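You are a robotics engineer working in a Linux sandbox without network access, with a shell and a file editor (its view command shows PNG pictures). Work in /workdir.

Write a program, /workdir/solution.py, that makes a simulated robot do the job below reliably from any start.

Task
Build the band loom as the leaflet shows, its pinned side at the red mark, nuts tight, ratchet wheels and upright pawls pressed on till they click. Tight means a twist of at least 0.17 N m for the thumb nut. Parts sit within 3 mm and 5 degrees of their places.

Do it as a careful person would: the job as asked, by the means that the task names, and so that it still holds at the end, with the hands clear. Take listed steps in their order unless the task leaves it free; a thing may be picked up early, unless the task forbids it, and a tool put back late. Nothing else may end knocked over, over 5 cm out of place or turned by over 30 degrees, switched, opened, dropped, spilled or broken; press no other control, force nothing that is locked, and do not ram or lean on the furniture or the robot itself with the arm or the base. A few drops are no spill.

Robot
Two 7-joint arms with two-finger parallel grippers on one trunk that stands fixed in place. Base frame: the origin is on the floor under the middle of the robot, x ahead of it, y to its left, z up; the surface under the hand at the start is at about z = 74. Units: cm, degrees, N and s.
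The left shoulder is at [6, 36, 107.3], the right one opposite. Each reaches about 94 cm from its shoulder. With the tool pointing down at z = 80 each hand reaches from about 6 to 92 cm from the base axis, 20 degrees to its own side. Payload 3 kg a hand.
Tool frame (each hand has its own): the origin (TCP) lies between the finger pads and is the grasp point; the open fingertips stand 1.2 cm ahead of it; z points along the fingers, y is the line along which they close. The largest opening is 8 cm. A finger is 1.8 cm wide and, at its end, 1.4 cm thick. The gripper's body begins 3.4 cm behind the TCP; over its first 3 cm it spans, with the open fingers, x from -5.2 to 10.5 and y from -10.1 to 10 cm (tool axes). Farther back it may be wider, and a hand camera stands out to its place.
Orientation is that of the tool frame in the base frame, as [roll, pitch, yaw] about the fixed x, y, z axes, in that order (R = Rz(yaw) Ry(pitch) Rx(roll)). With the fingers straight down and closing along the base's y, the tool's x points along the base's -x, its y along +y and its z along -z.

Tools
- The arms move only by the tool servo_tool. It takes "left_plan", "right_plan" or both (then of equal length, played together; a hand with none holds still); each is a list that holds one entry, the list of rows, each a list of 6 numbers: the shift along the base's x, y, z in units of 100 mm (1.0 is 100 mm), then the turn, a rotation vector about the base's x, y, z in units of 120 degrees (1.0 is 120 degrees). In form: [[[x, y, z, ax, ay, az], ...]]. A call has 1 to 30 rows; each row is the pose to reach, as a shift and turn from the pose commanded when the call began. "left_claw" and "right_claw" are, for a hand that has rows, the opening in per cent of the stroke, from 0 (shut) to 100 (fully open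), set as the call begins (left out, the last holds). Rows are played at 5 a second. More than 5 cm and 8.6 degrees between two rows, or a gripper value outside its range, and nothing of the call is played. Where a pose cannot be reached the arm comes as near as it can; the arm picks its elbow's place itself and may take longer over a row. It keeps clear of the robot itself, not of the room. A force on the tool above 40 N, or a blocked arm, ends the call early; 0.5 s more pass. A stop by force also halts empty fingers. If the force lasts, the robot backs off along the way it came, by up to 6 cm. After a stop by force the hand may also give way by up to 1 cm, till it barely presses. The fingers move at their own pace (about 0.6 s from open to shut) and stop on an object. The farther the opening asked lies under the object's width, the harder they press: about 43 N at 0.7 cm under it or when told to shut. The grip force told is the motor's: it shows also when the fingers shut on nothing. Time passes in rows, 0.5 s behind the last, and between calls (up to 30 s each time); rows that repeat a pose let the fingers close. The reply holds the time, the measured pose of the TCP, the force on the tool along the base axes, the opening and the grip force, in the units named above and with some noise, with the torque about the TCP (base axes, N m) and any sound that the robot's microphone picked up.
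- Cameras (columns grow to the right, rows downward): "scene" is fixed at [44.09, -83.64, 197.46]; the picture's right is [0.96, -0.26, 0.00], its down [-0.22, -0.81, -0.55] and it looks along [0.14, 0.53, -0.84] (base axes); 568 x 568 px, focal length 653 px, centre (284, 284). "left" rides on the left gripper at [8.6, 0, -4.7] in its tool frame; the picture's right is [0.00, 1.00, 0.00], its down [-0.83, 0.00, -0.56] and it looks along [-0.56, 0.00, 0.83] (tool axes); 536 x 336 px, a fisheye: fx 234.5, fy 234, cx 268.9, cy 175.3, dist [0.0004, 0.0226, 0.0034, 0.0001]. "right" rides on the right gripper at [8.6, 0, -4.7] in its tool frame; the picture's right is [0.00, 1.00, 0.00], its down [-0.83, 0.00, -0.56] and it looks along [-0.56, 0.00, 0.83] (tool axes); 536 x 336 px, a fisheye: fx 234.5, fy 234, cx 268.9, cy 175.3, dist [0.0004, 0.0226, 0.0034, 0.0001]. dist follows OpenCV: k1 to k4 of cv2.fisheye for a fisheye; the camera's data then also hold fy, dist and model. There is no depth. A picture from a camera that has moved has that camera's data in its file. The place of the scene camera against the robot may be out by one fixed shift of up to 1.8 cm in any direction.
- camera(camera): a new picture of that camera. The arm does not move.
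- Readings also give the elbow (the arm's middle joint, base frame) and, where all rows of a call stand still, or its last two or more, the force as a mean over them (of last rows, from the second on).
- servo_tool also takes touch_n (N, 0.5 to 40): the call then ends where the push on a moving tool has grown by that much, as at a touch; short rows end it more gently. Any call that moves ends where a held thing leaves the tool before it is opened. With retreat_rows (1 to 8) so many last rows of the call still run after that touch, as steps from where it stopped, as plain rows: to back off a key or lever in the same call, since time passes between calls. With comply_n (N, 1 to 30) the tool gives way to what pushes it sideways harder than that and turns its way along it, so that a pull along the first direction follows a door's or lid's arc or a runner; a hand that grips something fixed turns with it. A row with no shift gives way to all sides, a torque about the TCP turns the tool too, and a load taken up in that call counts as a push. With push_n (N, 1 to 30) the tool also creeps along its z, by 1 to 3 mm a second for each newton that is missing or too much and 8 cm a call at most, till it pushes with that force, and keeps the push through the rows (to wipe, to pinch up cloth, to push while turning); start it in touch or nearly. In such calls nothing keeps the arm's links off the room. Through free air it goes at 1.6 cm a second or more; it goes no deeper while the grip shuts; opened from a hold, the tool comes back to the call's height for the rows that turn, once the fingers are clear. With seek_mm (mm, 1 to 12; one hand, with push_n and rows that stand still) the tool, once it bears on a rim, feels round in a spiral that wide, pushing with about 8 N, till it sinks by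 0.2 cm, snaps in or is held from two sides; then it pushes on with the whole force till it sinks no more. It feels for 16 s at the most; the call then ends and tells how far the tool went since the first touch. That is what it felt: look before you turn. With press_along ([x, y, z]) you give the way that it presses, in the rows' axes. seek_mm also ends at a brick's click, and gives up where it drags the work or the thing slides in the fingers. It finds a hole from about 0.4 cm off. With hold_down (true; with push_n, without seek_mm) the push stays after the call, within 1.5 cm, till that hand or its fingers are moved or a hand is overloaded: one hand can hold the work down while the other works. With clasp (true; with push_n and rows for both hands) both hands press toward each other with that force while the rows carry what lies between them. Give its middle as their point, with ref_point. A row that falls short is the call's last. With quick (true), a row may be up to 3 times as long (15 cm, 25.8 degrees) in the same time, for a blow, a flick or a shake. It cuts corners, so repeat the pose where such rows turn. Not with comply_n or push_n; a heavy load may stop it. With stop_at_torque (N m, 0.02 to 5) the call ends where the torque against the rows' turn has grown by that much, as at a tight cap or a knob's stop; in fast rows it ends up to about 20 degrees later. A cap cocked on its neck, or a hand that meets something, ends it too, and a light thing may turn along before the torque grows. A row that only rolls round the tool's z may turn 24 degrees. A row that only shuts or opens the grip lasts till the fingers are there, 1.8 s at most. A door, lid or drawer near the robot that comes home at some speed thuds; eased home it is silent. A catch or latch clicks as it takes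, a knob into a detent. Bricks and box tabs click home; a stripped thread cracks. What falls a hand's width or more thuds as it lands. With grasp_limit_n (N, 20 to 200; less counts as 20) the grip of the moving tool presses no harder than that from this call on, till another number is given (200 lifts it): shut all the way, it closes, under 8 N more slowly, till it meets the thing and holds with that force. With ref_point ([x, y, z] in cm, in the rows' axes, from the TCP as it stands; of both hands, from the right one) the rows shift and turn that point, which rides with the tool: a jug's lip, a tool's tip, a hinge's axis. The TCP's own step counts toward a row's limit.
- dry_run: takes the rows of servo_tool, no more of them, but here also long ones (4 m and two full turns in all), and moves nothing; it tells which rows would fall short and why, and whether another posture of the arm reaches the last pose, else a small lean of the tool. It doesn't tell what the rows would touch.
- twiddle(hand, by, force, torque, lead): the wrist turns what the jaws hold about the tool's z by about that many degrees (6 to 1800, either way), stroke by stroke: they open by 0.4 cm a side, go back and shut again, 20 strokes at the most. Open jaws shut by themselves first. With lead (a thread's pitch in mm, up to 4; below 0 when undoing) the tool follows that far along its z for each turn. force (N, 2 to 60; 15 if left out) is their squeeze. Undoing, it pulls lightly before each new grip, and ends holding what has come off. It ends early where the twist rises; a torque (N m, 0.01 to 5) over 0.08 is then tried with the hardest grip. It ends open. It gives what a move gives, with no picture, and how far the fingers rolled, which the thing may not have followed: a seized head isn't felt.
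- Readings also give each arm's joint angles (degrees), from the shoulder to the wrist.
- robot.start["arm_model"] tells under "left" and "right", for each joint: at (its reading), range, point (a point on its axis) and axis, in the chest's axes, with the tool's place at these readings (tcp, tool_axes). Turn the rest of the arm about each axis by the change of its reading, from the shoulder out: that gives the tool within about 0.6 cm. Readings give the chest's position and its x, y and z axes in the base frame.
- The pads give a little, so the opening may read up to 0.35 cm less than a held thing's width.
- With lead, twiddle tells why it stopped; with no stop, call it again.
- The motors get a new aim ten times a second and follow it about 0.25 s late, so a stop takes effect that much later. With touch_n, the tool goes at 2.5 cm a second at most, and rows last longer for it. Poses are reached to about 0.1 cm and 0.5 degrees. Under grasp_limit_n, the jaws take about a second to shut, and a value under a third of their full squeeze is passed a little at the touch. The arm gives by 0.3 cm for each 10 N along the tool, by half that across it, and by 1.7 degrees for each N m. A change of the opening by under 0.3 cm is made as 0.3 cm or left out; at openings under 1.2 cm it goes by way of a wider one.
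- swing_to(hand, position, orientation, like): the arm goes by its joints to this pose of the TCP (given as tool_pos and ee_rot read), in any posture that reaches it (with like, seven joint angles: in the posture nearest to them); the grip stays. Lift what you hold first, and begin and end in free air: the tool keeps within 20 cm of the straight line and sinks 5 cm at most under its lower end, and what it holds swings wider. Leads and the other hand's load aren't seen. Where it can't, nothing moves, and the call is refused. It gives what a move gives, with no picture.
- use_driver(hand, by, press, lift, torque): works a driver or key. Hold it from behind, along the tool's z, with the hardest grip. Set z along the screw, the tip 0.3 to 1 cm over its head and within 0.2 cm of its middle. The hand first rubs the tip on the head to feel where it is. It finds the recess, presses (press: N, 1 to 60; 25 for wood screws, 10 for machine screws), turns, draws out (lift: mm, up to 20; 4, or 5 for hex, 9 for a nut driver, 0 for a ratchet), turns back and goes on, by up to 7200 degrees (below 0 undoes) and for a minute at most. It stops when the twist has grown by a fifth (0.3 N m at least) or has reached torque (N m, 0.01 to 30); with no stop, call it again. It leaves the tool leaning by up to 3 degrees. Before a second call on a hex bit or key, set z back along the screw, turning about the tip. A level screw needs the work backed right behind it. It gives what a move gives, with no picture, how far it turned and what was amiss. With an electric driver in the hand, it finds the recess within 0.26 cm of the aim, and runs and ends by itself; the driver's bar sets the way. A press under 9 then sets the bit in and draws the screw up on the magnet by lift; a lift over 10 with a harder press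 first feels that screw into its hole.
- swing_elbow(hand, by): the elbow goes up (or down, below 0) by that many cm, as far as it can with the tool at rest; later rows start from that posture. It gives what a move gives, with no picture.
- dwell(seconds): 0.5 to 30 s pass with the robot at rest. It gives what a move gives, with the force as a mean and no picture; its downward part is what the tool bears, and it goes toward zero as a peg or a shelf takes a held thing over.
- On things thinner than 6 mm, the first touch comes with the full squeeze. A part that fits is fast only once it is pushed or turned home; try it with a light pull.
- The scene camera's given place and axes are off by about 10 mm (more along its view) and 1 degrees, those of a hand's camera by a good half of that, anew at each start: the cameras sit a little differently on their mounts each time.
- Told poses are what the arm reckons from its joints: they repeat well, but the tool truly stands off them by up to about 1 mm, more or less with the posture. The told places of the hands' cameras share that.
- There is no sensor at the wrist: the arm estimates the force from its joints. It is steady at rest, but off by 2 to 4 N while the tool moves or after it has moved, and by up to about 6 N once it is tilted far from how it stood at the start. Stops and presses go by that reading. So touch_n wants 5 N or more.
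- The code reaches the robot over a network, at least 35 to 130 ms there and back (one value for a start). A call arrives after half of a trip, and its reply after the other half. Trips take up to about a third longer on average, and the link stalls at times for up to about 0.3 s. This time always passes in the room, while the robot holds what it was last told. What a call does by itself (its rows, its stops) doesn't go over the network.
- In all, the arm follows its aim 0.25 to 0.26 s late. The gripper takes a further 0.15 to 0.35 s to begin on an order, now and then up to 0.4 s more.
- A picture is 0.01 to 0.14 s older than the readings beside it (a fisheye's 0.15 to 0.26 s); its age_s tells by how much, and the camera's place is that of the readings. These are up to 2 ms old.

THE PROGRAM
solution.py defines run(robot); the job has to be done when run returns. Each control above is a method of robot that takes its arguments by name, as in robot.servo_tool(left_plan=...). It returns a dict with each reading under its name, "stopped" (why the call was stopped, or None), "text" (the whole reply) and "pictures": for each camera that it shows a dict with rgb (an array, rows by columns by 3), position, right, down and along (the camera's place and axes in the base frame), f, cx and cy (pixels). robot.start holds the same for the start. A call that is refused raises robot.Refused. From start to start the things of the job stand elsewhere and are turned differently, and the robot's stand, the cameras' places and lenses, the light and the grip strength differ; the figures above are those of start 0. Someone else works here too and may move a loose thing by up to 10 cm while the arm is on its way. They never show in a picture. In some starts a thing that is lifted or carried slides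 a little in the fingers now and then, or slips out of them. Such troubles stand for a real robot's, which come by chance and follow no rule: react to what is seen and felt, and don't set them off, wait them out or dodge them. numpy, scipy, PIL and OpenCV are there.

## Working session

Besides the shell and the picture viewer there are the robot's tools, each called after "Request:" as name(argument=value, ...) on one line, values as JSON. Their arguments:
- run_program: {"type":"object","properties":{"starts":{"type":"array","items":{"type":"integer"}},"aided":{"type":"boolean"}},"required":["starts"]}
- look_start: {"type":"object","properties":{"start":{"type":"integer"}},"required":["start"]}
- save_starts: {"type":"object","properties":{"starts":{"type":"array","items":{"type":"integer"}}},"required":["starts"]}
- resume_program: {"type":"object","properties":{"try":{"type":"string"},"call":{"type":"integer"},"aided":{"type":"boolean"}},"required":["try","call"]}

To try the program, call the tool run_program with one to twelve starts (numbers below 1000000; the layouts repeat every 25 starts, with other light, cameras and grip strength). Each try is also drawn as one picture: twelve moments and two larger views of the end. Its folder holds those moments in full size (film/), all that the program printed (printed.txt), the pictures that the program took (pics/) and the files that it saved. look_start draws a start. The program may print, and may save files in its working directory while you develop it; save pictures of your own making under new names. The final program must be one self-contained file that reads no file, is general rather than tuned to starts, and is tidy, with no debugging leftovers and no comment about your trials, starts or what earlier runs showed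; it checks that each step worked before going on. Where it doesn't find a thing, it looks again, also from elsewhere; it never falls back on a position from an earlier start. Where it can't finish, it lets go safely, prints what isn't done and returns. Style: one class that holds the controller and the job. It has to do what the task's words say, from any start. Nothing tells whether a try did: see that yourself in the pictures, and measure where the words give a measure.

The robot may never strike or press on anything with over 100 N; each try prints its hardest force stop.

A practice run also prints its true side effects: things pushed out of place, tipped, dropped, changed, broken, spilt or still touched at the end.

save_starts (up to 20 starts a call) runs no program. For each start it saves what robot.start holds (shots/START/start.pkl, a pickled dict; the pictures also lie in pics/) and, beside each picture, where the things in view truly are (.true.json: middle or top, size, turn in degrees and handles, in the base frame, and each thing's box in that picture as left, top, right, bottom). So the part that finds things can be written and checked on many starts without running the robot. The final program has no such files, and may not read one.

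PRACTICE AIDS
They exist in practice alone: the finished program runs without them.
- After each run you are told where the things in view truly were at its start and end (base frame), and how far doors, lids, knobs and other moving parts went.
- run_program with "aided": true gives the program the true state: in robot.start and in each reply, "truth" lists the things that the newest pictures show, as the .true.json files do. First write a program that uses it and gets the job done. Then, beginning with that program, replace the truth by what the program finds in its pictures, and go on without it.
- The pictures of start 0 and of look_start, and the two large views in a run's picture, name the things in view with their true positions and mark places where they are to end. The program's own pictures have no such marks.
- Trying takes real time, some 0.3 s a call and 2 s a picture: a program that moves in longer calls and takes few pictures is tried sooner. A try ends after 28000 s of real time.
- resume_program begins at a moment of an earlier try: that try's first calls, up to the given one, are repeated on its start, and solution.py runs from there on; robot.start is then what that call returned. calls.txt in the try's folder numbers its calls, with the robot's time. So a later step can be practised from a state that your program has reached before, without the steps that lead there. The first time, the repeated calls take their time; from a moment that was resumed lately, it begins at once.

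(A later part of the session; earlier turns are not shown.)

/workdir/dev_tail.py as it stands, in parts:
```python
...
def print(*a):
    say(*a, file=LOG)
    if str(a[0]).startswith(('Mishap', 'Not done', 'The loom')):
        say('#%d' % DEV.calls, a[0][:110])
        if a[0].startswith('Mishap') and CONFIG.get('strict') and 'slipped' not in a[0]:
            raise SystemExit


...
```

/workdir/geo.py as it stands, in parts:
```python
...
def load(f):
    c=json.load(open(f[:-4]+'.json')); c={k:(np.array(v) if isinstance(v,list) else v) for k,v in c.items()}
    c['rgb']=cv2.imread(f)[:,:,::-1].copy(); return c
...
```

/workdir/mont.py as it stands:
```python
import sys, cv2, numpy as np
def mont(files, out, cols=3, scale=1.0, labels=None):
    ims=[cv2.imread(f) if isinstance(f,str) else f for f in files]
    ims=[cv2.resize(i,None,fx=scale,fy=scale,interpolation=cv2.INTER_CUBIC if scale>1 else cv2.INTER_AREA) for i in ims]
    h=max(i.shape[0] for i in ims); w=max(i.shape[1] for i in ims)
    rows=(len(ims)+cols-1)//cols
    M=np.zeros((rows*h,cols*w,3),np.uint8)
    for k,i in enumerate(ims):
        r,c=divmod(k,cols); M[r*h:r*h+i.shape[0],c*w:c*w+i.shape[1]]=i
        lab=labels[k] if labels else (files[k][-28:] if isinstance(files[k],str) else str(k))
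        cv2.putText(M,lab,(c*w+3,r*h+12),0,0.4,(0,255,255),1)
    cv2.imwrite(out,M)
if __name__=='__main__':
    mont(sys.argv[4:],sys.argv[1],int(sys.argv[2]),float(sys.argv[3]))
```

```bash
cd /workdir && sed -n 300,560p src/h_builder.py
```

```text
            if self.pick(part, plan):
                if any(plan.goal is goal for goal in goals):
                    return plan
                self.set_down(plan.hand, plan.goal)
        raise RuntimeError("no %s could be taken" % parts[0].kind)

    # ------------------------------------------------------------ the building site

    def slide_base(self, path):
        """Draws the base along the first part of a path, with each hand on a stud."""
        leg, grips_ = plan_slide(path, [thing for thing in self.things if thing is not self.base])
        if not leg:
            raise RuntimeError("the base cannot be drawn to the table's edge")
        for hand in HANDS:
            self.park(hand)
        for hand in HANDS:
            self.travel(hand, self.base.pose @ grips_[hand] @ shift(z=-HOVER), 2.5)
        if not self.refit([self.look(hand) for hand in HANDS], self.base):
            self.park("left")
            return self.find_again("right", self.base)
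        self.play({hand: stretch_of(hand, self.aim[hand], self.base.pose @ grips_[hand], 0.8) for hand in HANDS}, touch_n=9)
        self.set_fingers(0, *HANDS)
        leg = slide_of(self.base.pose, leg[1]) + leg[2:]
        self.play({hand: [pose @ grips_[hand] for pose in leg] for hand in HANDS}, rest=1)
        self.base.pose = min(leg, key=lambda pose: sum(np.abs(gap(pose @ grips_[hand], self.tool(hand))).sum() for hand in HANDS))
        self.set_fingers(2.5, *HANDS)
        self.play({hand: stretch_of(hand, self.aim[hand], self.aim[hand] @ shift(z=-HOVER), 1.5) for hand in HANDS}, rest=2)
        if not self.refit([self.look(hand) for hand in HANDS], self.base):
            self.park("left")
            self.find_again("right", self.base)

    def prepare_site(self):
        """Brings the base to the table's edge, red mark to the front, where both hands can work all round it."""
        for _ in range(12):
            path = plan_site(self.base, self.things, self.table)
            if (np.abs(gap(self.base.pose, path[-1])) < (0.6, 2.5, 9, 9, 9, 2)).all():
                return
            loose = [thing for thing in self.things if thing.kind in WIDTH and thing.rack is None]
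            in_way = [thing for thing in loose if min(footprint_room(self.base, pose, cloud([thing])) for pose in path) < 2.9]
            if not in_way:
                self.slide_base(path)
                continue
            thing, ghosts = in_way[0], [new_thing("base", pose) for pose in path[::-3]]
            places = free_places(thing, self.things + ghosts, self.table, (68, 70) if thing.kind == "rail" else thing.pose[:2, 3], 4.5)
            plan = self.fetch([thing], list(islice(places, 10)))
            self.set_down(plan.hand, plan.goal)
        raise RuntimeError("the base does not come to the table's edge")

    # ------------------------------------------------------------ seating parts

    def hover(self, hand, seat):
        """Brings the held part before its seat."""
        load = self.load[hand]
        goal = self.base.pose @ seat @ shift(z=ENTRY[load.part.kind] + 1.0) @ inverse(load.held)
        if np.linalg.norm(gap(self.aim[hand], goal)[:3]) > 3:
            self.travel(hand, goal)

    def sight(self, hand, seat):
        """Brings the held part before its seat and measures where both are. From there a rail hides its studs,
        so with a rail the loom is measured from high over its middle."""
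        load = self.load[hand]
        if load.part.kind == "rail":
            self.travel(hand, within_reach(hand, self.base.pose @ shift(z=20) @ inverse(load.held)))
        else:
            self.hover(hand, seat)
        views = [self.look(hand)]
        self.refit_load(hand, views)
        self.refit_loom(views)
        if load.part.kind == "rail":
            self.hover(hand, seat)
            self.refit_load(hand, [self.look(hand)])

    def insert(self, hand, seat, force=8):
        """Leads the held part into its seat, feeling round for it if need be. Tells whether it went home."""
        load = self.load[hand]
        part, entry = load.part, ENTRY[load.part.kind]
        for spiral in (3, 4, 6):
            self.sight(hand, seat)
            goal = self.base.pose @ seat
            way, others = -goal[:3, 2], cloud([thing for thing in self.things if thing is not part])
            if load.slid and (part.kind == "rail" or hold_cost(hand, part, goal, inverse(load.held), others) == np.inf):
                raise RuntimeError("the %s has slid in the fingers" % part.kind)
            self.line_up(hand, goal @ shift(z=entry + 0.4), way)
            start = self.aim[hand]
            self.go(hand, moved(start, way * (entry + 0.55)), 0.25, touch_n=7)
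            if (inverse(goal) @ part.pose)[2, 3] > 0.3 or force > 8:
                holder = self.tool(OTHER[hand])
                self.play({hand: [self.aim[hand]] * 3}, seek_mm=spiral, push_n=force, press_along=way.tolist())
                given = gap(holder, self.tool(OTHER[hand]))[:3] * (1, 1, 0)
                put_at(self.group(self.base), moved(self.base.pose, given))
                self.aim[OTHER[hand]] = moved(self.aim[OTHER[hand]], given)
            if (inverse(self.base.pose @ seat) @ part.pose)[2, 3] < 0.3:
                return True
            self.go(hand, moved(start, -0.6 * way), 1.0, rest=2)
        return False

    def loose(self, kind):
        return [thing for thing in self.things if thing.kind == kind and thing.rack is not self.base]

    def lower_in(self, kind, seat):
        """Takes a part and lowers it into its seat. Gives the hand, which still holds it."""
        hand = self.fetch(self.loose(kind), [self.base.pose @ seat]).hand
        if not self.insert(hand, seat):
            raise RuntimeError("the %s did not go in" % kind)
        return hand

    def seated(self, hand, seat):
        """Notes that the held part is now in its seat."""
        part, self.load[hand] = self.load[hand].part, None
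        part.rack, part.pose = self.base, self.base.pose @ seat
        return part

    def misfit(self, views, part):
        """How a seated part is seen to stand off its seat, and what share of its edges was found."""
        seat = inverse(self.base.pose) @ part.pose
        self.refit_loom(views)
        found = fit(views, self.things, [[part]], (0.15, 0.15, 0.15, 2, 2, 3), (0.1, 0.1, 0.1, 0.5, 0.5, 2))[0]
        off, part.pose = gap(np.eye(4), inverse(self.base.pose @ seat) @ part.pose), self.base.pose @ seat
        return off, found.share

    def set_in(self, kind, seat):
        hand = self.lower_in(kind, seat)
        part = self.seated(hand, seat)
        self.let_go(hand)
        self.misfit([self.look(hand)], part)

    # ------------------------------------------------------------ nuts

    def take_nut(self, seat):
        """Shuts the nearer hand on the nut that is on a stud. Gives the hand and the nut."""
        centre = (self.base.pose @ seat)[:3, 3]
        nut = min((thing for thing in self.things if thing.kind == "nut"), key=lambda thing: np.linalg.norm(thing.pose[:3, 3] - centre))
        hand = min(HANDS, key=lambda side: np.linalg.norm(centre - SHOULDER[side]))
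        self.park(OTHER[hand])
        if not self.grasp(hand, nut, inverse(nut.pose) @ over_nut(hand, nut, SPIN_RANGE[hand][1] - 20)):
            raise RuntimeError("a nut could not be taken to turn it")
        return hand, nut

    def nut_height(self, nut):
        return (inverse(self.base.pose) @ nut.pose)[2, 3] - RAIL_TOP

    def turn_nut(self, hand, nut, angle):
        """Turns a nut clockwise in one stroke. Tells whether no twist stopped that."""
        def rolls(first, last):
            return [over_nut(hand, nut, roll) for roll in np.linspace(first, last, int(abs(last - first) / 23) + 2)]

        high = SPIN_RANGE[hand][1] - 20
        if spin(hand, self.aim[hand]) < high - 10:
            self.set_fingers(WIDTH["nut"] + GAPE, hand)
            if not self.play({hand: rolls(spin(hand, self.aim[hand]), high)}, rest=1):
                raise RuntimeError("the hand cannot turn round a nut")
        if self.width(hand) > WIDTH["nut"] + 0.3:
            self.set_fingers(0, hand)
        if abs(self.width(hand) - WIDTH["nut"]) > 0.3:
            raise RuntimeError("the fingers missed a nut")
        free = self.play({hand: rolls(high, high - angle)}, stop_at_torque=0.3)
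        nut.pose = nut.pose @ shift(z=-min(self.nut_height(nut), PITCH * (high - spin(hand, self.tool(hand))) / 360))
        return free

    def run_down(self, kind, seat):
        """Runs a nut nearly down. Tightened alone, it would lever up the rail's other end."""
        hand, nut = self.take_nut(seat)
        for _ in range(16):
            angle = (self.nut_height(nut) - SNUG_NUT) / PITCH * 360
            if angle < 60:
                return self.let_go(hand)
            self.turn_nut(hand, nut, min(angle, STROKE))
        raise RuntimeError("a nut does not run down")

    def tighten(self, kind, seat):
        """Turns a nut on till the wrist, turning slowly, feels the twist asked for."""
        hand, nut = self.take_nut(seat)
        for _ in range(8):
            if self.nut_height(nut) < 0.01:
                self.set_fingers(WIDTH["nut"] + GAPE, hand)
                self.note(self.robot.twiddle(hand=hand, by=45, force=50, torque=TIGHT))
                self.aim[hand] = self.tool(hand)
                if "torque asked" in (self.readings["stopped"] or ""):
                    return self.let_go(hand)
            if not (self.turn_nut(hand, nut, STROKE) and self.turn_nut(hand, nut, STROKE)):
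                nut.pose = nut.pose @ shift(z=-self.nut_height(nut))
        raise RuntimeError("a nut does not come tight")

    # ------------------------------------------------------------ wheels and pawls

    def press_on(self, kind, seat):
        """One hand presses a part on from the front, while the other holds the loom by the rail behind it."""
        rail = max((thing for thing in self.things if thing.kind == "rail"), key=lambda thing: thing.pose[0, 3])
        backing = plan_backing(rail, self.base.pose @ seat, self.things)
        hand = self.fetch(self.loose(kind), [self.base.pose @ seat], [OTHER[holder] for holder in backing]).hand
        holder = OTHER[hand]
        self.park(hand)
        self.swing(hand, AHEAD[hand], AHEAD_POSTURE)
        self.hover(hand, seat)
        if not self.grasp(holder, rail, backing[holder]):
            raise RuntimeError("the loom could not be held")
        if not self.insert(hand, seat, 30):
            raise RuntimeError("the %s did not go on" % kind)
        part = self.seated(hand, seat)
        self.let_go(hand, 3.0)
        self.let_go(holder)
        self.misfit([self.look(side) for side in HANDS], part)
        self.park(holder)
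        self.travel(hand, AHEAD[hand])
        self.swing(hand, PARKING[hand], DOWN_POSTURE)

    # ------------------------------------------------------------ the whole job

    def put_away(self, hand):
        """Stands the held part on a free place of the table."""
        part, hold = self.load[hand].part, inverse(self.load[hand].held)
        points = cloud([thing for thing in self.things if thing is not part])
        for rest in free_places(part, self.things, self.table, self.base.pose[:2, 3] + (15, 0), 3.5):
            for _, likeness in likenesses(part.kind):
                if hold_cost(hand, part, rest @ likeness, hold, points) < 2.5:
                    self.set_down(hand, rest @ likeness)
                    part.pose = rest
                    return
        raise RuntimeError("there is no place for the %s" % part.kind)

    def clear_hands(self):
        """Empties the hands and takes them out of the way, from wherever they are."""
        for hand in HANDS:
            if not self.load[hand] and self.aim[hand][2, 3] < 95:
                self.let_go(hand)
        for hand in sorted(HANDS, key=lambda side: (self.aim[side][2, 2] > -0.5, bool(self.load[side]))):
            if self.aim[hand][2, 2] > -0.5:
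                self.travel(hand, AHEAD[hand])
                self.swing(hand, PARKING[hand], DOWN_POSTURE)
            if self.load[hand]:
                self.put_away(hand)
            self.park(hand)

    def attempt(self, action, *arguments):
        """Does one step. After a mishap it clears the hands, looks at the loom and tries again. Tells whether it is done."""
        for tries_left in (4, 3, 2, 1, 0):
            try:
                if tries_left < 4:
                    self.clear_hands()
                    self.find_again("right", self.base, moved_away=False)
                action(*arguments)
                return True
            except (RuntimeError, self.robot.Refused) as mishap:
                print("Mishap: %s." % mishap)
        return False

    def build(self):
        self.survey()
        left = list(STEPS)
        if self.attempt(self.prepare_site):
            while left and self.attempt(self.assemble, *left[0]):
                left.pop(0)
        self.clear_hands()
        print("Not done: %s." % ", ".join("%s %s" % step[:2] for step in left) if left else "The loom is built.")

    def assemble(self, action, kind, seat):
        {"set in": self.set_in, "run down": self.run_down, "tighten": self.tighten, "press on": self.press_on}[action](kind, seat)


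def run(robot):
    LoomBuilder(robot).build()
```

```bash
cd /workdir && cat dev_tail.py mk.py fake.py ed.py dev.py; ls; ls runs | tail -40
```

```text
# ======== development harness
import pickle, time, os, traceback
DEV = Record(calls=0, t0=time.process_time(), n=0, saved=-1, quiet=False)
CONFIG = __CONFIG__
say = print
LOG = open('log.txt', 'w', buffering=1)


def print(*a):
    say(*a, file=LOG)
    if str(a[0]).startswith(('Mishap', 'Not done', 'The loom')):
        say('#%d' % DEV.calls, a[0][:110])
        if a[0].startswith('Mishap') and CONFIG.get('strict') and 'slipped' not in a[0]:
            raise SystemExit


class Counting:
    def __init__(self, robot):
        self._r, self.start, self.Refused = robot, robot.start, robot.Refused

    def __getattr__(self, name):
        def call(**k):
            DEV.calls += 1
            r = getattr(self._r, name)(**k)
            opts = {a: b for a, b in k.items() if not a.endswith('_plan')}
            if name not in ('camera', 'dwell') and (CONFIG.get('verbose') and opts or r.get('stopped') or name != 'servo_tool'):
                hs = [h for h in HANDS if h + '_plan' in k or k.get('hand') == h]
                print('   #%d %s %s stop=%s %s' % (DEV.calls, name, opts, (r.get('stopped') or '-')[:CONFIG.get('text') and 400 or 70], ' '.join(
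                    '%s p%s F%s w%.2f' % (h[0], r.get(h + '_tool_pos'), r.get(h + '_force'), r.get(h + '_width', 0)) for h in hs)))
            if name not in ('camera', 'dwell'):
                extra = [l for l in r.get('text', '').split('\n') if l.strip() and not l.strip().startswith(('left', 'right', 't:', 'chest'))]
                if extra and (CONFIG.get('text') or name != 'servo_tool' or 'push_n' in k or any(w in ' '.join(extra).lower() for w in ('sound', 'click', 'thud', 'short', 'crack'))):
                    print('   #%d TEXT %s' % (DEV.calls, ' | '.join(extra)[:500]))
            return r
        return call


def rnd(a, n=2):
    return np.round(np.asarray(a, float), n).tolist()


def draw(view, things, which, name):
    im = cv2.resize(np.ascontiguousarray(view.rgb[:, :, ::-1]), None, fx=2, fy=2, interpolation=cv2.INTER_CUBIC)
    for w in which:
        t = trace(view, things, w, w.pose)
        if t is not None:
            f, c = nearest_edge(t.change, np.zeros(len(t.weight)), 2.0)
            for p, ff, cc in zip(t.pixels, f, c):
                cv2.circle(im, tuple(np.rint(((p + .5) * 2 - .5) * 16).astype(int)), 10, (0, 255, 0) if abs(ff) < .8 and cc > .3 else (255, 0, 255), -1, cv2.LINE_AA, 4)
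    cv2.imwrite(name, im)


_fit, _colour_share = fit, colour_share


def fit(views, things, groups, spread, rough=None, mounts=()):
    before = [g[0].pose.copy() for g in groups]
    if len(views) < 5 and CONFIG.get('save') and DEV.saved != DEV.calls:
        for v in views:
            v.__dict__.pop('tints', None)
        slim = [Record(**{k: x for k, x in v.__dict__.items() if k not in ('image', 'shades')}, shades=[Record(pose=s.pose, shape=s.shape) for s in v.shades]) for v in views]
        DEV.saved = DEV.calls
        pickle.dump((slim, things, groups, spread, rough), open('fit_%03d_%d.pkl' % (DEV.calls, DEV.n), 'wb'))
    out = _fit(views, things, groups, spread, rough, mounts)
    if len(views) < 5 and not DEV.quiet:
        for g, b, o in zip(groups, before, out):
            print('   #%d fit%d %s share %.2f n%.0f step %s' % (DEV.calls, DEV.n, getattr(g[0], 'kind', None) or 'held ' + g[-1].kind, o.share, o.support, rnd(gap(np.eye(4), inverse(b) @ g[0].pose))))
        if CONFIG.get('save'):
            for i, v in enumerate(views):
                draw(v, things, [t for g in groups for t in g], 'fit_%03d_%d_%d.jpg' % (DEV.calls, DEV.n, i))
        DEV.n += 1
    return out


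_best_fit = best_fit


def best_fit(views, things, group, starts, spread, rough):
    DEV.quiet, before = True, group[0].pose.copy()
    o = _best_fit(views, things, group, starts, spread, rough)
    DEV.quiet, g = False, group
    print('   #%d best%d of %d %s share %.2f n%.0f step %s' % (DEV.calls, DEV.n, len(starts), getattr(g[0], 'kind', None) or 'held ' + g[-1].kind, o.share, o.support, rnd(gap(np.eye(4), inverse(before) @ g[0].pose))))
    if CONFIG.get('save') and len(views) < 5:
        for i, v in enumerate(views):
            draw(v, things, g, 'fit_%03d_%d_%d.jpg' % (DEV.calls, DEV.n, i))
    DEV.n += 1
    return o


def colour_share(views, things, thing):
    out = _colour_share(views, things, thing)
    print('   #%d colour %s %.2f n%d' % (DEV.calls, thing.kind, *out))
    return out


class Dev(LoomBuilder):
    def save(self, tag):
        state = {k: v for k, v in self.__dict__.items() if k != 'robot'}
        state['readings'] = {k: v for k, v in self.readings.items() if k != 'pictures'}
        pickle.dump((state, DEV.calls), open('ck_%s.pkl' % tag, 'wb'))
        print('== %s: call %d t=%.0f cpu=%.0f' % (tag, DEV.calls, self.readings['t'], time.process_time() - DEV.t0))
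        if CONFIG.get('until') == tag:
            raise SystemExit

    def survey(self):
        if not self.things:
            super().survey()

    def prepare_site(self):
        if not hasattr(self, 'sited'):
            self.save('site')
            super().prepare_site()
            self.sited = 0

    def assemble(self, action, kind, seat):
        k = [i for i, s in enumerate(STEPS) if s[2] is seat][0]
        if k >= self.sited:
            self.save('%02d' % k)
            print('   step', action, kind)
            super().assemble(action, kind, seat)
            self.sited = k + 1

    def find_again(self, hand, thing, **k):
        old = thing.pose.copy()
        print('   FIND AGAIN', thing.kind)
        super().find_again(hand, thing, **k)
        print('   found %s moved %s' % (thing.kind, rnd(gap(old, thing.pose), 1)))

    def clear_hands(self):
        super().clear_hands()
        lost = self.__dict__.pop('lost', None)
        if lost:
            views = self.look_round()
            slim = [Record(**{k: x for k, x in v.__dict__.items() if k != 'image'}) for v in views]
            pickle.dump((slim, self.things, lost), open('drop_%03d.pkl' % DEV.calls, 'wb'))
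            for i, v in enumerate(views):
                cv2.imwrite('drop_%03d_%d.jpg' % (DEV.calls, i), v.rgb[:, :, ::-1])
            for hand in HANDS:
                self.park(hand)

    def lose(self, hand):
        load = self.load[hand]
        self.lost = (load.part, load.part.pose.copy(), load.origin)
        print('   LOST %s at %s from %s' % (load.part.kind, rnd(load.part.pose[:3, 3], 1), rnd(load.origin[:3, 3], 1)))
        super().lose(hand)

    def misfit(self, views, part):
        off, share = super().misfit(views, part)
        print('   #%d misfit %s %s share %.2f' % (DEV.calls, part.kind, rnd(off), share))
        return off, share

    def refit_load(self, hand, views):
        old = self.load[hand].held
        super().refit_load(hand, views)
        step = gap(np.eye(4), self.load[hand].held @ inverse(old))
        print('   #%d held %s %s%s' % (DEV.calls, self.load[hand].part.kind, rnd(step), ' SLID' if self.load[hand].slid else ''))

    def pick(self, part, plan):
        t = part.pose @ plan.take
        print('   pick %s %s at %s z%s cost %.1f -> %s' % (part.kind, plan.hand, rnd(t[:3, 3], 1), rnd(t[:3, 2]), plan.cost, rnd(plan.goal[:3, 3], 1)))
        return super().pick(part, plan)

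    def seated(self, hand, seat):
        p = self.load[hand].part
        print('   seated %s off %s' % (p.kind, rnd(gap(np.eye(4), inverse(self.base.pose @ seat) @ p.pose)[:3])))
        return super().seated(hand, seat)

    def line_up(self, hand, goal, way):
        n = DEV.calls
        super().line_up(hand, goal, way)
        print('   #%d lined up in %d: miss %s' % (DEV.calls, DEV.calls - n, rnd(gap(self.load[hand].part.pose, goal), 3)))


def run(robot):
    robot = Counting(robot)
    if CONFIG.get('from'):
        b = Dev.__new__(Dev)
        state, DEV.calls = pickle.load(open('/workdir/runs/' + CONFIG['from'], 'rb'))
        b.__dict__.update(state)
        b.robot = robot
        if 'sited' in CONFIG:
            b.sited = int(CONFIG['sited'])
        if not hasattr(b.table, 'outline'):
            b.table = Record(outline=b.table, clutter=np.zeros((0, 2)))
        for t in b.things:
            t.shape = SHAPES[t.kind]
    else:
        b = Dev(robot)
    try:
        if CONFIG.get('script'):
            exec(open('/workdir/' + CONFIG['script']).read(), globals() | {'b': b})
        else:
            b.build()
        b.save('end')
    except SystemExit:
        pass
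    except Exception:
        print('FAILED')
        traceback.print_exc(limit=-6, file=LOG)
        say('FAILED', getattr(b, 'sited', None), traceback.format_exc().strip().split('\n')[-1][:200])
        b.save('fail')
import glob,sys
src=''.join(open(f).read() for f in sorted(glob.glob('/workdir/src/*.py')))
if len(sys.argv)>1 and sys.argv[1]=='final': pass
else:
    cfg=dict(a.split('=') if '=' in a else (a,1) for a in sys.argv[1:])
    src+=open('/workdir/dev_tail.py').read().replace('__CONFIG__',repr(cfg))
compile(src,'solution.py','exec')
open('/workdir/solution.py','w').write(src)
"""Offline check of the planning: a builder whose arms follow at once and whose eyes agree."""
import dev,pickle,sys,time,traceback
G=dev.lib('abcdefgh'); globals().update(G)
SC=pickle.load(open('scenes.pkl','rb'))
G['fit']=lambda *a,**k:[Record(share=1)]
class Fake(LoomBuilder):
    def __init__(self,sc):
        self.robot=self; self.aim={'left':pointing_down((72,44,105),-180,-18),'right':pointing_down((72,-18,105),180,-18)}
        self.load=dict.fromkeys(HANDS); self.w=dict.fromkeys(HANDS,8.0); self.readings={'stopped':None,'text':'snap'}; self.txt=''; self.target=0.6
        self.things=[]; rack=None
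        for k,p in sc['things']:
            t=new_thing(k,p.copy(),rack if k in('pinned','plain','heddle','board','warp','cloth','roller') else None); self.things.append(t)
            if k in RACKED: rack=t
        self.base,self.table=self.things[0],Record(outline=sc['hull'],clutter=np.zeros((0,2)))
    def tool(self,h): return self.aim[h]
    def width(self,h): return self.w[h]
    def survey(self): pass
    def look(self,h): return None
    def refit(self,v,t): self.target=WIDTH.get(t.kind,0.6); return True
    def refit_load(self,h,v): pass
    def misfit(self,*a): pass
    def refit_loom(self,*a): pass
    def twiddle(self,**k): return {'stopped':'torque asked','text':''}
    def swing(self,h,goal,posture): self.aim[h]=goal; self.note(self.readings)
    def play(self,paths,rest=0,**o):
        for h,path in paths.items():
            last=self.aim[h]
            for p in path:
                g=gap(last,p); roll=np.linalg.norm(np.cross(g[3:],p[:3,2]))<0.5
                if np.linalg.norm(g[:3])>5 or np.linalg.norm(g[3:])>(24 if roll else 8.6): self.txt+=' BIGSTEP'
                if p[2,2]<-.5 and (np.linalg.norm(wrist(h,p)[0])>STRETCH+.6): self.txt+=' FAR'; 
                last=p
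            self.aim[h]=path[-1]
            if h+'_claw' in o: self.w[h]=o[h+'_claw']/12.5 or self.target
        self.note({'stopped':None,'text':'heard: snap'}); return True
    def pick(self,part,plan):
        z=(part.pose@plan.take)[:3,2]
        self.txt+=' %s:%s%.0f'%(part.kind[:3],plan.hand[0].upper(),np.degrees(np.arccos(min(1,-z[2]))))
        return super().pick(part,plan)
    def set_down(self,h,g): self.txt+='>(%.0f,%.0f)'%tuple(g[:2,3]); super().set_down(h,g)
    def slide_base(self,path):
        super().slide_base(path); self.txt+=' slide(%.0f,%.0f,%.0f)'%(*self.base.pose[:2,3],heading(self.base.pose))
if __name__=='__main__':
  for s in [int(a) for a in sys.argv[1:]] or list(SC):
    b=Fake(SC[s]); t0=time.time()
    try:
        b.prepare_site()
        for st in STEPS: b.assemble(*st)
    except Exception as e:
        b.txt+=' FAIL '+repr(e)
        if not isinstance(e,RuntimeError): traceback.print_exc(limit=-3)
    import re
    print(s,'%.0fs'%(time.time()-t0),re.sub(r'( FAR)+',' FAR',b.txt),flush=True)
class Edit:
    def __init__(s,p): s.p='/workdir/'+p; s.t=open(s.p).read()
    def __enter__(s): return s
    def __exit__(s,e,*a):
        if e is None: open(s.p,'w').write(s.t)
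    def sub(s,a,b):
        assert s.t.count(a)==1,(s.t.count(a),a)
        s.t=s.t.replace(a,b)
    def between(s,a,b,new):
        assert s.t.count(a)==1,(s.t.count(a),a)
        i=s.t.index(a); j=s.t.index(b,i+1) if b else len(s.t); s.t=s.t[:i]+new+s.t[j:]
import glob, json, pickle, sys, os
import numpy as np, cv2
def lib(parts='abcd'):
    g={}
    src=''.join(open(f).read() for f in sorted(glob.glob('/workdir/src/*.py')) if os.path.basename(f)[0] in parts)
    exec(compile(src,'lib','exec'),g); return g
ba.py
data.py
dev.py
dev_tail.py
e1.py
e2.py
e3.py
e4.py
e5.py
ed.py
fake.py
geo.py
he0.pkl
ik.py
m1.pkl
m2.pkl
mk.py
mont.py
mount0.pkl
old
ortho.py
pics
rect.py
runs
s1.py
s2.py
scan.py
scenes.pkl
shots
solution.py
src
start0
t1.py
t10.py
t11.py
t12.py
t13.py
t14.py
t15.py
t16.py
t17.py
t18.py
t19.py
t2.py
t20.py
t21.py
t22.py
t23.py
t24.py
t25.py
t26.py
t27.py
t28.py
t29.py
t3.py
t4.py
t5.py
t6.py
t7.py
t8.py
t9.py
tab.py
v
xlib.py
010_start0
011_start0
012_start0
013_start0
014_start0
015_start0
016_start0
017_start0
018_start0
019_start0
020_start0
021_start0
022_start0
023_start0
024_start0
025_start0
026_start0
027_start28
027_start36
027_start4
027_start5
027_start7
027_start8
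028_start4
029_start29
029_start32
029_start33
029_start61
030_start26
030_start27
030_start34
030_start35
030_start37
030_start38
030_start39
030_start40
030_start45
030_start46
030_start48
030_start49
```

```bash
cd /workdir && ls runs/030_start37 | grep -v '^fit_' ; for r in runs/029* runs/030*; do echo "$r: $(grep -c . $r/log.txt) $(grep -h 'LOST' $r/log.txt | tr '\n' ';')"; done; cat data.py | head -50; du -sh runs
```

```text
calls.txt
ck_end.pkl
ck_site.pkl
drop_060.pkl
drop_060_0.jpg
drop_060_1.jpg
drop_060_2.jpg
drop_060_3.jpg
drop_060_4.jpg
drop_060_5.jpg
drop_060_6.jpg
drop_060_7.jpg
film
film.png
log.txt
pics
printed.txt
solution.py
runs/029_start29: 279 
runs/029_start32: 513 
runs/029_start33: 379 
runs/029_start61: 309 
runs/030_start26: 247 
runs/030_start27: 370 
runs/030_start34: 373 
runs/030_start35: 131 
runs/030_start37: 42    LOST rail at [56.6, -11.3, 91.5] from [55.8, -14.9, 74.0];
runs/030_start38: 120    LOST board at [70.1, -12.6, 86.5] from [78.0, -5.7, 74.0];
runs/030_start39: 442    LOST board at [78.1, -5.8, 76.5] from [78.1, -5.8, 74.0];
runs/030_start40: 311    LOST nut at [63.9, -52.0, 90.4] from [63.7, -62.8, 74.0];
runs/030_start45: 254 
runs/030_start46: 273 
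runs/030_start48: 242 
runs/030_start49: 254 
import dev,pickle,json,glob,time,sys
from mont import mont
import numpy as np
NAMES={'loom base':'base','pinned side panel':'pinned','plain side panel':'plain','end board':'board','rigid heddle':'heddle','warp beam':'warp','cloth beam':'cloth','guide roller':'roller','top rail':'rail','ratchet wheel':'wheel','pawl':'pawl'}
G=dev.lib('abcdefg'); globals().update(G)
def convert(t):
    k=NAMES[t['name']]; x,y,z=t['centre']; yaw=t['yaw']
    if k=='pinned': p=lying(x,y,yaw,75.8)@shift(0,.55,0)
    elif k=='plain': p=lying(x,y,yaw,75.8)
    elif k in('board','heddle'): p=lying(x,y,yaw,74.4)
    elif k in('warp','cloth'): p=lying(x,y,yaw,76.95)@shift(0,.75,0)
    elif k=='roller': p=lying(x,y,yaw,76.95)
    elif k=='pawl': p=lying(x,y,yaw+90)@shift(-1.37,0,0)
    else: p=lying(x,y,yaw)
    return k,p
def truth(s):
    T={}
    for c in ('scene','left','right'):
        for t in json.load(open(f'/workdir/shots/{s%25}/pics/000_{c}.true.json'))['things']: T[(t['name'],tuple(t['centre']))]=t
    return [convert(t) for t in T.values()]
def survey(s):
    f=glob.glob(f'/workdir/runs/00[78]_start{s}/views.pkl')[0]; V=pickle.load(open(f,'rb'))
    for v in V: v.image=v.rgb.astype(np.float32); v.shades=[Record(shape=finger_shade(v.width),pose=v.tool)]
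    return V
STARTS=[0,1,2,3,6,10,11,13,16,17,18,19,22]

def overlay(view,things,which,scale=2,crop=False):
    im=cv2.resize(np.ascontiguousarray(view.rgb[:,:,::-1]),None,fx=scale,fy=scale,interpolation=cv2.INTER_CUBIC); P=[]
    for w in which:
        t=trace(view,things,w,w.pose)
        if t is None: continue
        f,c=nearest_edge(t.change,np.zeros(len(t.weight)),2.0)
        for p,ff,cc in zip(t.pixels,f,c):
            q=(p+.5)*scale-.5; P.append(q)
            cv2.circle(im,tuple(np.rint(q*16).astype(int)),10,(0,255,0) if abs(ff)<0.8 and cc>0.3 else (255,0,255),-1,cv2.LINE_AA,4)
    if crop and P:
        P=np.array(P); a=np.maximum(P.min(0)-25,0).astype(int); b=(P.max(0)+25).astype(int); im=im[a[1]:b[1],a[0]:b[0]]
    return im

def saved(name,start=0):
    V,T,Gs,sp,ro=pickle.load(open('/workdir/runs/'+name+'.pkl','rb'))
    for t in T: t.shape=SHAPES[t.kind]
    for v in V: v.image=v.rgb.astype(np.float32)
    for g in Gs:
        if not hasattr(g[0],'kind'): g[0].shape=hand_shape(0.0)
    return V,T,Gs,sp,ro
def remount(V,start=0):
    M={**pickle.load(open('m1.pkl','rb')),**pickle.load(open('m2.pkl','rb'))}[start]
    for v in V: v.mount.pose=min(M,key=lambda m:np.linalg.norm(gap(m,v.mount.pose)[:3]))
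3.6G	runs
```

```bash
cd /workdir && cat runs/030_start37/printed.txt | tail -30; grep -n -B12 -A25 LOST runs/030_start37/log.txt | cut -c1-260 | head -80
```

```text
#35 Mishap: the rail slipped from the fingers.
#77 Mishap: no rail could be taken.
#81 Mishap: no rail could be taken.
#85 Mishap: no rail could be taken.
#89 Mishap: no rail could be taken.
#90 Not done: set in pinned, set in plain, set in board, set in board, set in heddle, set in roller, set in roller
1-   #22 fit0 base share 0.91 n850 step [-0.37, 0.18, -0.01, -0.01, 0.02, 0.67]
2-   #22 fit1 base share 0.94 n1411 step [-0.03, -0.09, 0.01, -0.05, -0.03, 0.01]
3-== site: call 22 t=25 cpu=22
4-   pick rail left at [55.7, -14.8, 75.5] z[-0.0, -0.0, -1.0] cost 1.4 -> [72.0, 54.0, 74.0]
5-   #30 best2 of 1 rail share 0.97 n367 step [-0.06, -0.08, -0.07, -0.0, 0.02, 0.04]
6-   #30 colour rail 0.87 n555
7-   #35 servo_tool {} stop=stopped in row 8 (left hand): the held thing left the tool; the comman l p[56.6, -11.32, 93.02] F[0.6, -1.5, -0.8] w0.00
8-   #35 TEXT heard: thud | stopped in row 8 (left hand): the held thing left the tool; the commanded pose is now the measured one
9:   LOST rail at [56.6, -11.3, 91.5] from [55.8, -14.9, 74.0]
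10-Mishap: the rail slipped from the fingers.
11-   FIND AGAIN base
12-   #67 best3 of 1 base share 0.92 n588 step [0.0, 0.03, -0.02, -0.02, -0.02, 0.04]
13-   #67 colour base 0.73 n2532
14-   found base moved [0.0, -0.0, -0.0, -0.0, 0.0, 0.0]
15-== site: call 67 t=124 cpu=23
16-   pick rail left at [56.6, -11.3, 75.5] z[0.0, -0.0, -1.0] cost 1.5 -> [72.0, 54.0, 74.0]
17-   #74 best4 of 1 rail share 0.44 n144 step [-0.51, -0.22, 0.0, -0.0, 0.0, -6.0]
18-   FIND AGAIN rail
19-   #77 best5 of 1 rail share 0.69 n147 step [0.47, -0.25, -0.0, 0.01, -0.0, -0.9]
20-   #77 colour rail 0.63 n306
21-   found rail moved [1.1, -3.6, -0.0, 0.0, -0.0, 173.9]
22-Mishap: no rail could be taken.
23-   FIND AGAIN base
24-   #81 best6 of 1 base share 0.91 n581 step [0.02, 0.03, 0.01, -0.0, -0.01, -0.04]
25-   #81 colour base 0.73 n2532
26-   found base moved [0.0, -0.0, 0.0, -0.0, 0.0, -0.0]
27-== site: call 81 t=151 cpu=26
28-Mishap: no rail could be taken.
29-   FIND AGAIN base
30-   #85 best7 of 1 base share 0.93 n592 step [0.0, -0.03, -0.0, -0.02, -0.01, 0.01]
31-   #85 colour base 0.71 n2532
32-   found base moved [-0.0, -0.0, -0.0, -0.0, 0.0, 0.0]
33-== site: call 85 t=161 cpu=28
34-Mishap: no rail could be taken.
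```

```bash
cd /workdir && python3 - <<'E'
from mont import mont
import glob
fs=[]
for r in (37,38,39,40):
    f=sorted(glob.glob(f'runs/030_start{r}/drop_*.jpg'))
    print(r,len(f))
mont(sorted(glob.glob('runs/030_start37/drop_*.jpg'))[:4]+sorted(glob.glob('runs/030_start38/drop_*.jpg'))[:4]+sorted(glob.glob('runs/030_start40/drop_*.jpg'))[:4],'v/drop.png',4,0.8)
E
grep -n -B3 -A22 LOST runs/030_start38/log.txt runs/030_start40/log.txt -h | cut -c1-200
```

```text
37 8
38 8
39 8
40 8
58-   #133 colour board 0.58 n154
59-   #138 servo_tool {} stop=stopped in row 10 (right hand): the held thing left the tool; the comm r p[70.09, -12.69, 91.43] F[-1.7, -0.5, 1.6] w0.00
60-   #138 TEXT heard: thud | stopped in row 10 (right hand): the held thing left the tool; the commanded pose is now the measured one
61:   LOST board at [70.1, -12.6, 86.5] from [78.0, -5.7, 74.0]
62-Mishap: the board slipped from the fingers.
63-   FIND AGAIN base
64-   #170 best26 of 1 base share 0.83 n897 step [-0.01, 0.2, 0.02, 0.09, -0.04, 0.17]
65-   #170 colour base 0.67 n1229
66-   found base moved [0.2, 0.0, 0.0, -0.0, -0.1, 0.2]
67-== 02: call 170 t=310 cpu=32
68-   step set in board
69-   pick board left at [75.3, 29.3, 79.0] z[0.54, 0.03, -0.84] cost 15.7 -> [78.0, -6.0, 74.0]
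70-   #174 best27 of 1 board rack share 0.64 n187 step [-0.16, 0.09, -0.05, 0.01, -0.04, -0.3]
71-   #174 colour board 0.74 n110
72-   #182 fit28 held board share 0.90 n41 step [-0.01, -0.02, -0.15, 0.02, 0.12, 0.06]
73-   #182 best29 of 1 held board share 0.89 n40 step [0.07, 0.0, -0.04, 0.06, -1.52, 0.09]
74-   #182 held board [-0.01, -0.02, -0.15, 0.02, 0.12, 0.06]
75-   pick board right at [78.0, -6.0, 78.9] z[0.0, 0.0, -1.0] cost 1.4 -> [59.8, -21.6, 76.1]
76-   #190 best30 of 1 board share 0.62 n68 step [0.07, 0.19, 0.0, -0.01, -0.01, 1.24]
77-   #190 colour board 0.65 n154
78-   #197 fit31 held board share 0.66 n64 step [-0.02, 0.01, -0.07, -0.01, -0.09, 0.04]
79-   #197 best32 of 25 held board share 0.78 n80 step [0.2, -0.01, -0.01, 0.18, 0.75, -0.23]
80-   #197 best33 of 1 held board share 0.76 n81 step [0.04, -0.0, -0.11, 0.09, -0.74, -0.09]
81-   #197 held board [0.18, -0.0, -0.07, 0.18, 0.66, -0.18]
82-   #197 fit34 base share 0.90 n890 step [-0.01, -0.04, 0.04, -0.01, -0.02, -0.08]
83-   #198 lined up in 1: miss [0.04, -0.01, 0.002, 0.04, -0.135, 0.096]
--
227-   #397 colour nut 0.89 n122
228-   #402 servo_tool {} stop=stopped in row 9 (right hand): the held thing left the tool; the comma r p[63.89, -51.99, 91.89] F[2.2, -2.4, -0.3] w0.00
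229-   #402 TEXT heard: thud | stopped in row 9 (right hand): the held thing left the tool; the commanded pose is now the measured one
230:   LOST nut at [63.9, -52.0, 90.4] from [63.7, -62.8, 74.0]
231-Mishap: the nut slipped from the fingers.
232-   FIND AGAIN base
233-   #434 best96 of 1 base share 0.84 n1250 step [-0.03, 0.11, -0.09, -0.03, -0.06, 0.11]
234-   #434 colour base 0.70 n793
235-   found base moved [0.1, 0.0, -0.1, -0.1, 0.0, 0.1]
236-== 13: call 434 t=797 cpu=52
237-   step set in nut
238-   pick nut right at [57.9, -49.5, 75.4] z[0.0, 0.0, -1.0] cost 1.2 -> [64.6, -24.5, 86.4]
239-   #437 best97 of 1 nut share 0.74 n53 step [0.06, 0.16, -0.02, -0.0, 0.01, 0.08]
240-   #437 colour nut 0.91 n122
241-   #444 fit98 held nut share 0.92 n63 step [-0.11, -0.0, 0.16, 0.01, 0.28, -0.06]
242-   #444 best99 of 1 held nut share 0.94 n65 step [0.05, 0.0, -0.04, 0.0, 1.24, 0.09]
243-   #444 held nut [-0.11, -0.0, 0.16, 0.01, 0.28, -0.06]
244-   #444 fit100 base share 0.88 n350 step [-0.01, -0.05, 0.03, -0.02, -0.0, -0.01]
245-   #445 lined up in 1: miss [-0.013, -0.006, -0.008, 0.049, -0.055, 0.12]
246-   #446 servo_tool {'touch_n': 7} stop=stopped in row 4 (right hand): the force on the tool changed by as muc r p[64.5, -24.56, 88.58] F[2.1, -2.8, 0.7] w2.37
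247-   #447 servo_tool {'seek_mm': 3, 'push_n': 8, 'press_along': [0.0033215152868564133, -0.0023656770678720743, -0.9999916855195397]} stop=stopped in row 3 (right hand): it sank and bears again, or 
248-   #447 TEXT the right tool went since the first touch: [0.02, 0.13, -0.73] | stopped in row 3 (right hand): it sank and bears again, or is held from two sides; the commanded pose is now the measu
249-   seated nut off [-0.13, 0.05, -0.21]
250-   #451 fit101 base share 0.87 n283 step [0.02, -0.01, -0.01, -0.02, 0.0, -0.04]
251-   #451 fit102 nut share 0.86 n63 step [-0.04, 0.03, -0.15, -0.94, -2.01, 2.38]
252-   #451 misfit nut [-0.04, 0.03, -0.15, -0.94, -2.01, 2.38] share 0.86
```

View /workdir/v/drop.png

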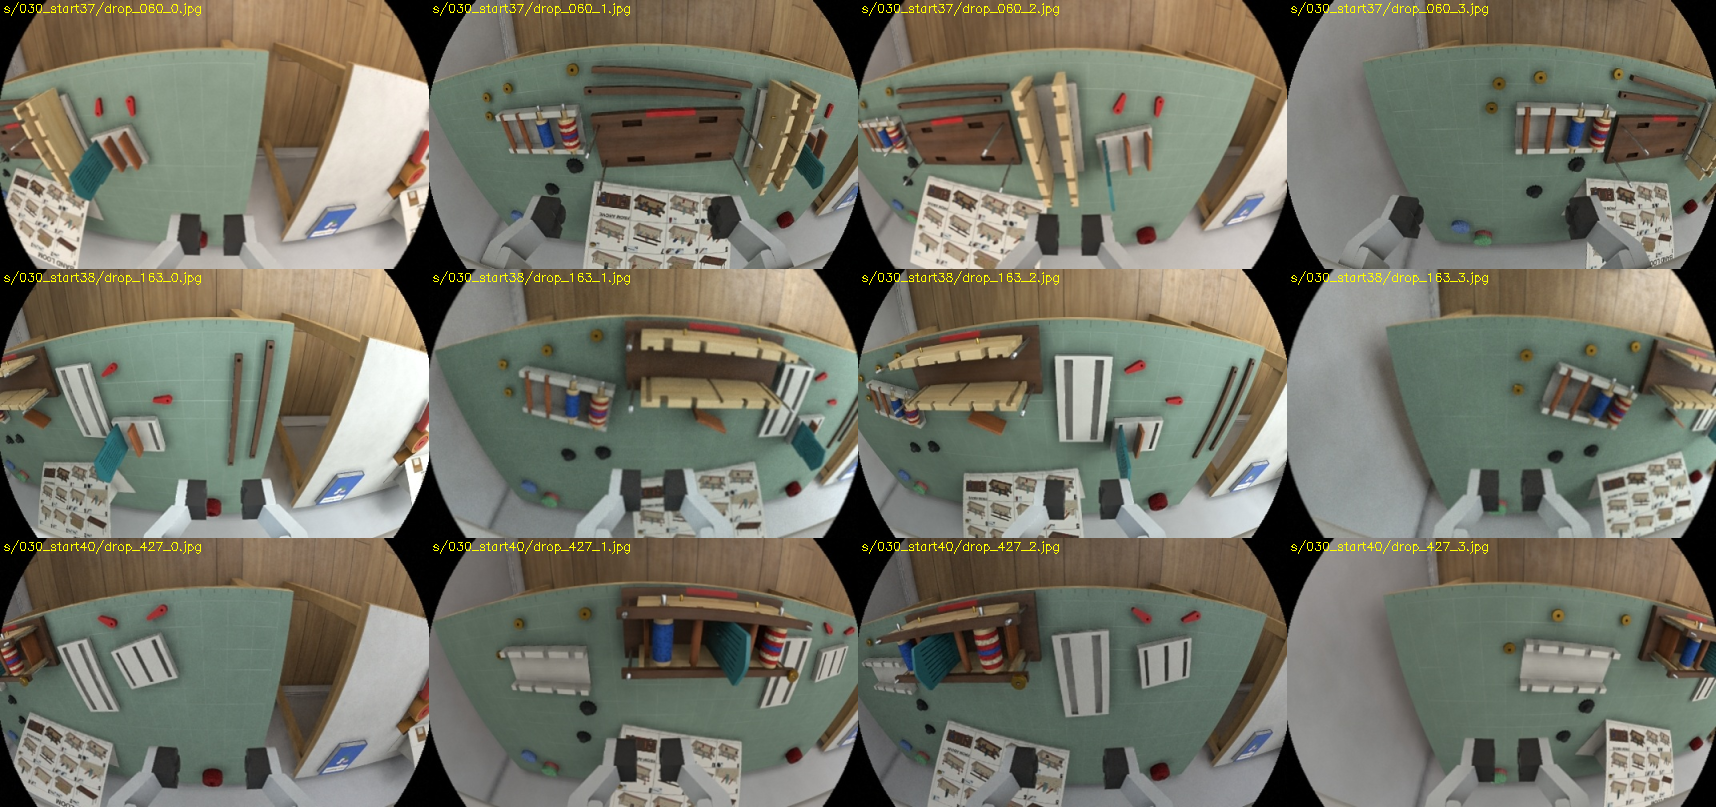

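```bash
cd /workdir && grep -n -B26 -A8 -m1 Mishap runs/030_start27/log.txt | cut -c1-420; cat ik.py; python3 - <<'E'
import pickle
s=pickle.load(open('/workdir/shots/0/start.pkl','rb'))
for h in ('left','right'):
    m=s['arm_model'][h]
    print(h,[j['range'] for j in m['joints']] if 'joints' in m else m)
E
```

```text
306-== 20: call 646 t=1225 cpu=58
307-   step tighten nut
308-   #651 best123 of 1 base share 0.81 n1051 step [0.08, -0.04, 0.03, 0.19, 0.01, -0.03]
309-   #651 colour nut 0.93 n89
310-   #661 servo_tool {'stop_at_torque': 0.3} stop=stopped in row 4 (right hand): the torque grew by the amount asked; th r p[64.15, -22.75, 87.36] F[-1.5, -1.9, -0.7] w2.37
311-   #663 twiddle {'hand': 'right', 'by': 45, 'force': 50, 'torque': 0.27} stop=- r p[64.15, -22.79, 87.36] F[-2.3, -3.1, -0.8] w3.70
312-   #663 TEXT fingers rolled: 45.0 | strokes: 2
313-   #667 servo_tool {'stop_at_torque': 0.3} stop=stopped in row 3 (right hand): the torque grew by the amount asked; th r p[64.23, -22.7, 87.36] F[-0.3, -0.7, 0.2] w2.38
314-   #669 twiddle {'hand': 'right', 'by': 45, 'force': 50, 'torque': 0.27} stop=- r p[64.24, -22.78, 87.36] F[-1.2, -0.8, -2.6] w3.70
315-   #669 TEXT fingers rolled: 45.0 | strokes: 1
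316-   #673 servo_tool {'stop_at_torque': 0.3} stop=stopped in row 3 (right hand): the torque grew by the amount asked; th r p[64.19, -22.68, 87.36] F[0.4, 0.3, -0.9] w2.39
317-   #675 twiddle {'hand': 'right', 'by': 45, 'force': 50, 'torque': 0.27} stop=the twist at the wrist rose to the torque asked for r p[64.25, -22.75, 87.35] F[-2.6, -2.3, -0.8] w3.77
318-   #675 TEXT fingers rolled: 26.0 | strokes: 2 | stopped: the twist at the wrist rose to the torque asked for
319-== 21: call 677 t=1308 cpu=58
320-   step tighten nut
321-   #682 best124 of 1 base share 0.81 n771 step [-0.2, 0.09, -0.06, -0.12, 0.01, -0.13]
322-   #682 colour nut 0.90 n88
323-   #692 servo_tool {'stop_at_torque': 0.3} stop=stopped in row 5 (left hand): the torque grew by the amount asked; the l p[54.83, 7.47, 87.38] F[1.4, 0.8, -1.1] w2.39
324-   #694 twiddle {'hand': 'left', 'by': 45, 'force': 50, 'torque': 0.27} stop=the twist at the wrist rose to the torque asked for l p[54.83, 7.46, 87.37] F[0.3, 1.8, 1.9] w3.77
325-   #694 TEXT fingers rolled: 10.0 | strokes: 2 | stopped: the twist at the wrist rose to the torque asked for
326-== 22: call 696 t=1355 cpu=59
327-   step tighten nut
328-   #701 best125 of 1 base share 0.81 n728 step [0.11, -0.14, 0.03, -0.02, -0.03, -0.23]
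329-   #701 colour nut 0.89 n89
330-   #714 twiddle {'hand': 'right', 'by': 45, 'force': 50, 'torque': 0.27} stop=- r p[54.54, -22.66, 87.38] F[-0.7, -2.1, 0.0] w3.77
331-   #714 TEXT fingers rolled: 45.0 | strokes: 2
332:Mishap: row 1 steps farther than a row can; nothing moved.
333-   FIND AGAIN base
334-   #723 best126 of 1 base share 0.81 n588 step [-0.07, -0.02, 0.03, -0.01, -0.02, 0.0]
335-   #723 colour base 0.42 n365
336-   found base moved [-0.0, 0.1, 0.0, -0.0, 0.0, 0.0]
337-== 22: call 723 t=1415 cpu=59
338-   step tighten nut
339-   #727 best127 of 1 base share 0.78 n364 step [-0.02, 0.09, 0.04, -0.04, -0.0, -0.15]
340-   #727 colour nut 0.86 n90
import dev,pickle
globals().update(dev.lib('ab'))
from scipy.optimize import least_squares
st=pickle.load(open('shots/0/start.pkl','rb')); AM=st['arm_model']
def fk(h,q,pts=False):
    m=AM[h]; T=shift(0,0,107.3); P=[]; A=[]
    for a,p,d in zip(m['axis'],m['point'],np.array(q)-m['at']):
        a=unit(a); P.append(carry(T,p)); A.append(T[:3,:3]@a)
        T=T@shift(*p)@turn(*(a*d))@shift(*-np.array(p))
    t=np.eye(4); t[:3,:3]=Rotation.from_matrix(np.array(m['tool_axes']).T).as_matrix(); t[:3,3]=m['tcp']
    return (T@t,np.array(P),np.array(A)) if pts else T@t
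def ik(h,T,q0,pull=True):
    lo,hi=np.array(AM[h]['range']).T; q=np.array(q0,float)
    for i in range(150):
        F,P,A=fk(h,q,True); e=gap(F,T); e[3:]*=.5
        J=np.vstack([np.radians(np.cross(A,F[:3,3]-P)).T,.5*A.T])
        Ji=J.T@np.linalg.inv(J@J.T+.002*np.eye(6))
        x=(q-(lo+hi)/2)/((hi-lo)/2); g=-x**5*8*(i<120)
        d=Ji@e+(np.eye(7)-Ji@J)@g; d*=min(1,10/abs(d).max()); q=np.clip(q+d,lo,hi)
    F,P,A=fk(h,q,True)
    return q,np.linalg.norm(gap(F,T)),np.minimum(q-lo,hi-q).min(),P
if __name__=='__main__':
    rng=np.random.default_rng(0)
    for h,ys,z in (('right',(-26,-5,16),83.7),('left',(-23,-5,13),80.7)):
      for y in ys:
        for name,yaw,lean in (('up',180,-70),('up',180,-90),('down',0,50),('down',0,70)):
            T=pointing_down((54,y,z),yaw,lean); out=[]
            for k in range(8):
                q0=np.array(AM[h]['at'])+rng.normal(size=7)*(10,10,20,10,100,20,80)
                q,e,m,P=ik(h,T,q0)
                if e<.2 and not any(abs(q-o[1]).max()<30 for o in out): out.append((m,q,P))
            out.sort(key=lambda o:-o[0])
            print(h,y,name,lean,' | '.join('m%.0f q%s elb%s wr%s'%(m,q.round().astype(int).tolist(),P[3].round().astype(int).tolist(),P[4].round().astype(int).tolist()) for m,q,P in out[:2]))
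left {'at': [10.22, 7.92, 4.92, 112.09, -0.75, 60.03, 15.49], 'range': [[-164.0, 164.0], [-99.0, 99.0], [-164.0, 164.0], [6.0, 174.0], [-164.0, 164.0], [-33.0, 179.0], [-209.0, 119.0]], 'point': [[6.0, 36.0, 0.0], [6.0, 36.0, 0.0], [10.29, 35.23, 31.3], [18.17, 33.09, 30.17], [54.23, 23.21, 18.12], [54.23, 23.21, 18.12], [62.71, 20.86, 7.42]], 'axis': [[0.0, 0.0, -1.0], [0.1775, 0.9841, 0.0], [-0.1356, 0.0245, -0.9905], [0.2605, 0.9654, -0.0118], [-0.8347, 0.2313, 0.4997], [0.2668, 0.9637, -0.0004], [0.0002, 0.0004, 1.0]], 'slides': [False, False, False, False, False, False, False], 'tcp': [62.7, 20.85, -2.58], 'tool_axes': [[-1.0, -0.0003, 0.0002], [-0.0003, 1.0, -0.0004], [-0.0002, -0.0004, -1.0]]}
right {'at': [-0.01, -9.05, 3.65, 127.42, 0.62, 61.5, 3.26], 'range': [[-164.0, 164.0], [-99.0, 99.0], [-164.0, 164.0], [6.0, 174.0], [-164.0, 164.0], [-33.0, 179.0], [-209.0, 119.0]], 'point': [[6.0, -36.0, 0.0], [6.0, -36.0, 0.0], [1.03, -36.0, 31.21], [9.16, -35.48, 32.5], [46.8, -33.22, 21.5], [46.8, -33.22, 21.5], [55.6, -32.72, 10.82]], 'axis': [[0.0, 0.0, 1.0], [0.0002, 1.0, 0.0], [-0.1573, 0.0, 0.9876], [-0.0627, 0.998, -0.01], [0.8783, 0.0504, -0.4754], [-0.0575, 0.9983, -0.0004], [0.0019, -0.0003, -1.0]], 'slides': [False, False, False, False, False, False, False], 'tcp': [55.62, -32.72, 0.82], 'tool_axes': [[-1.0, -0.0006, -0.0019], [-0.0006, 1.0, -0.0003], [0.0019, -0.0003, -1.0]]}
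```

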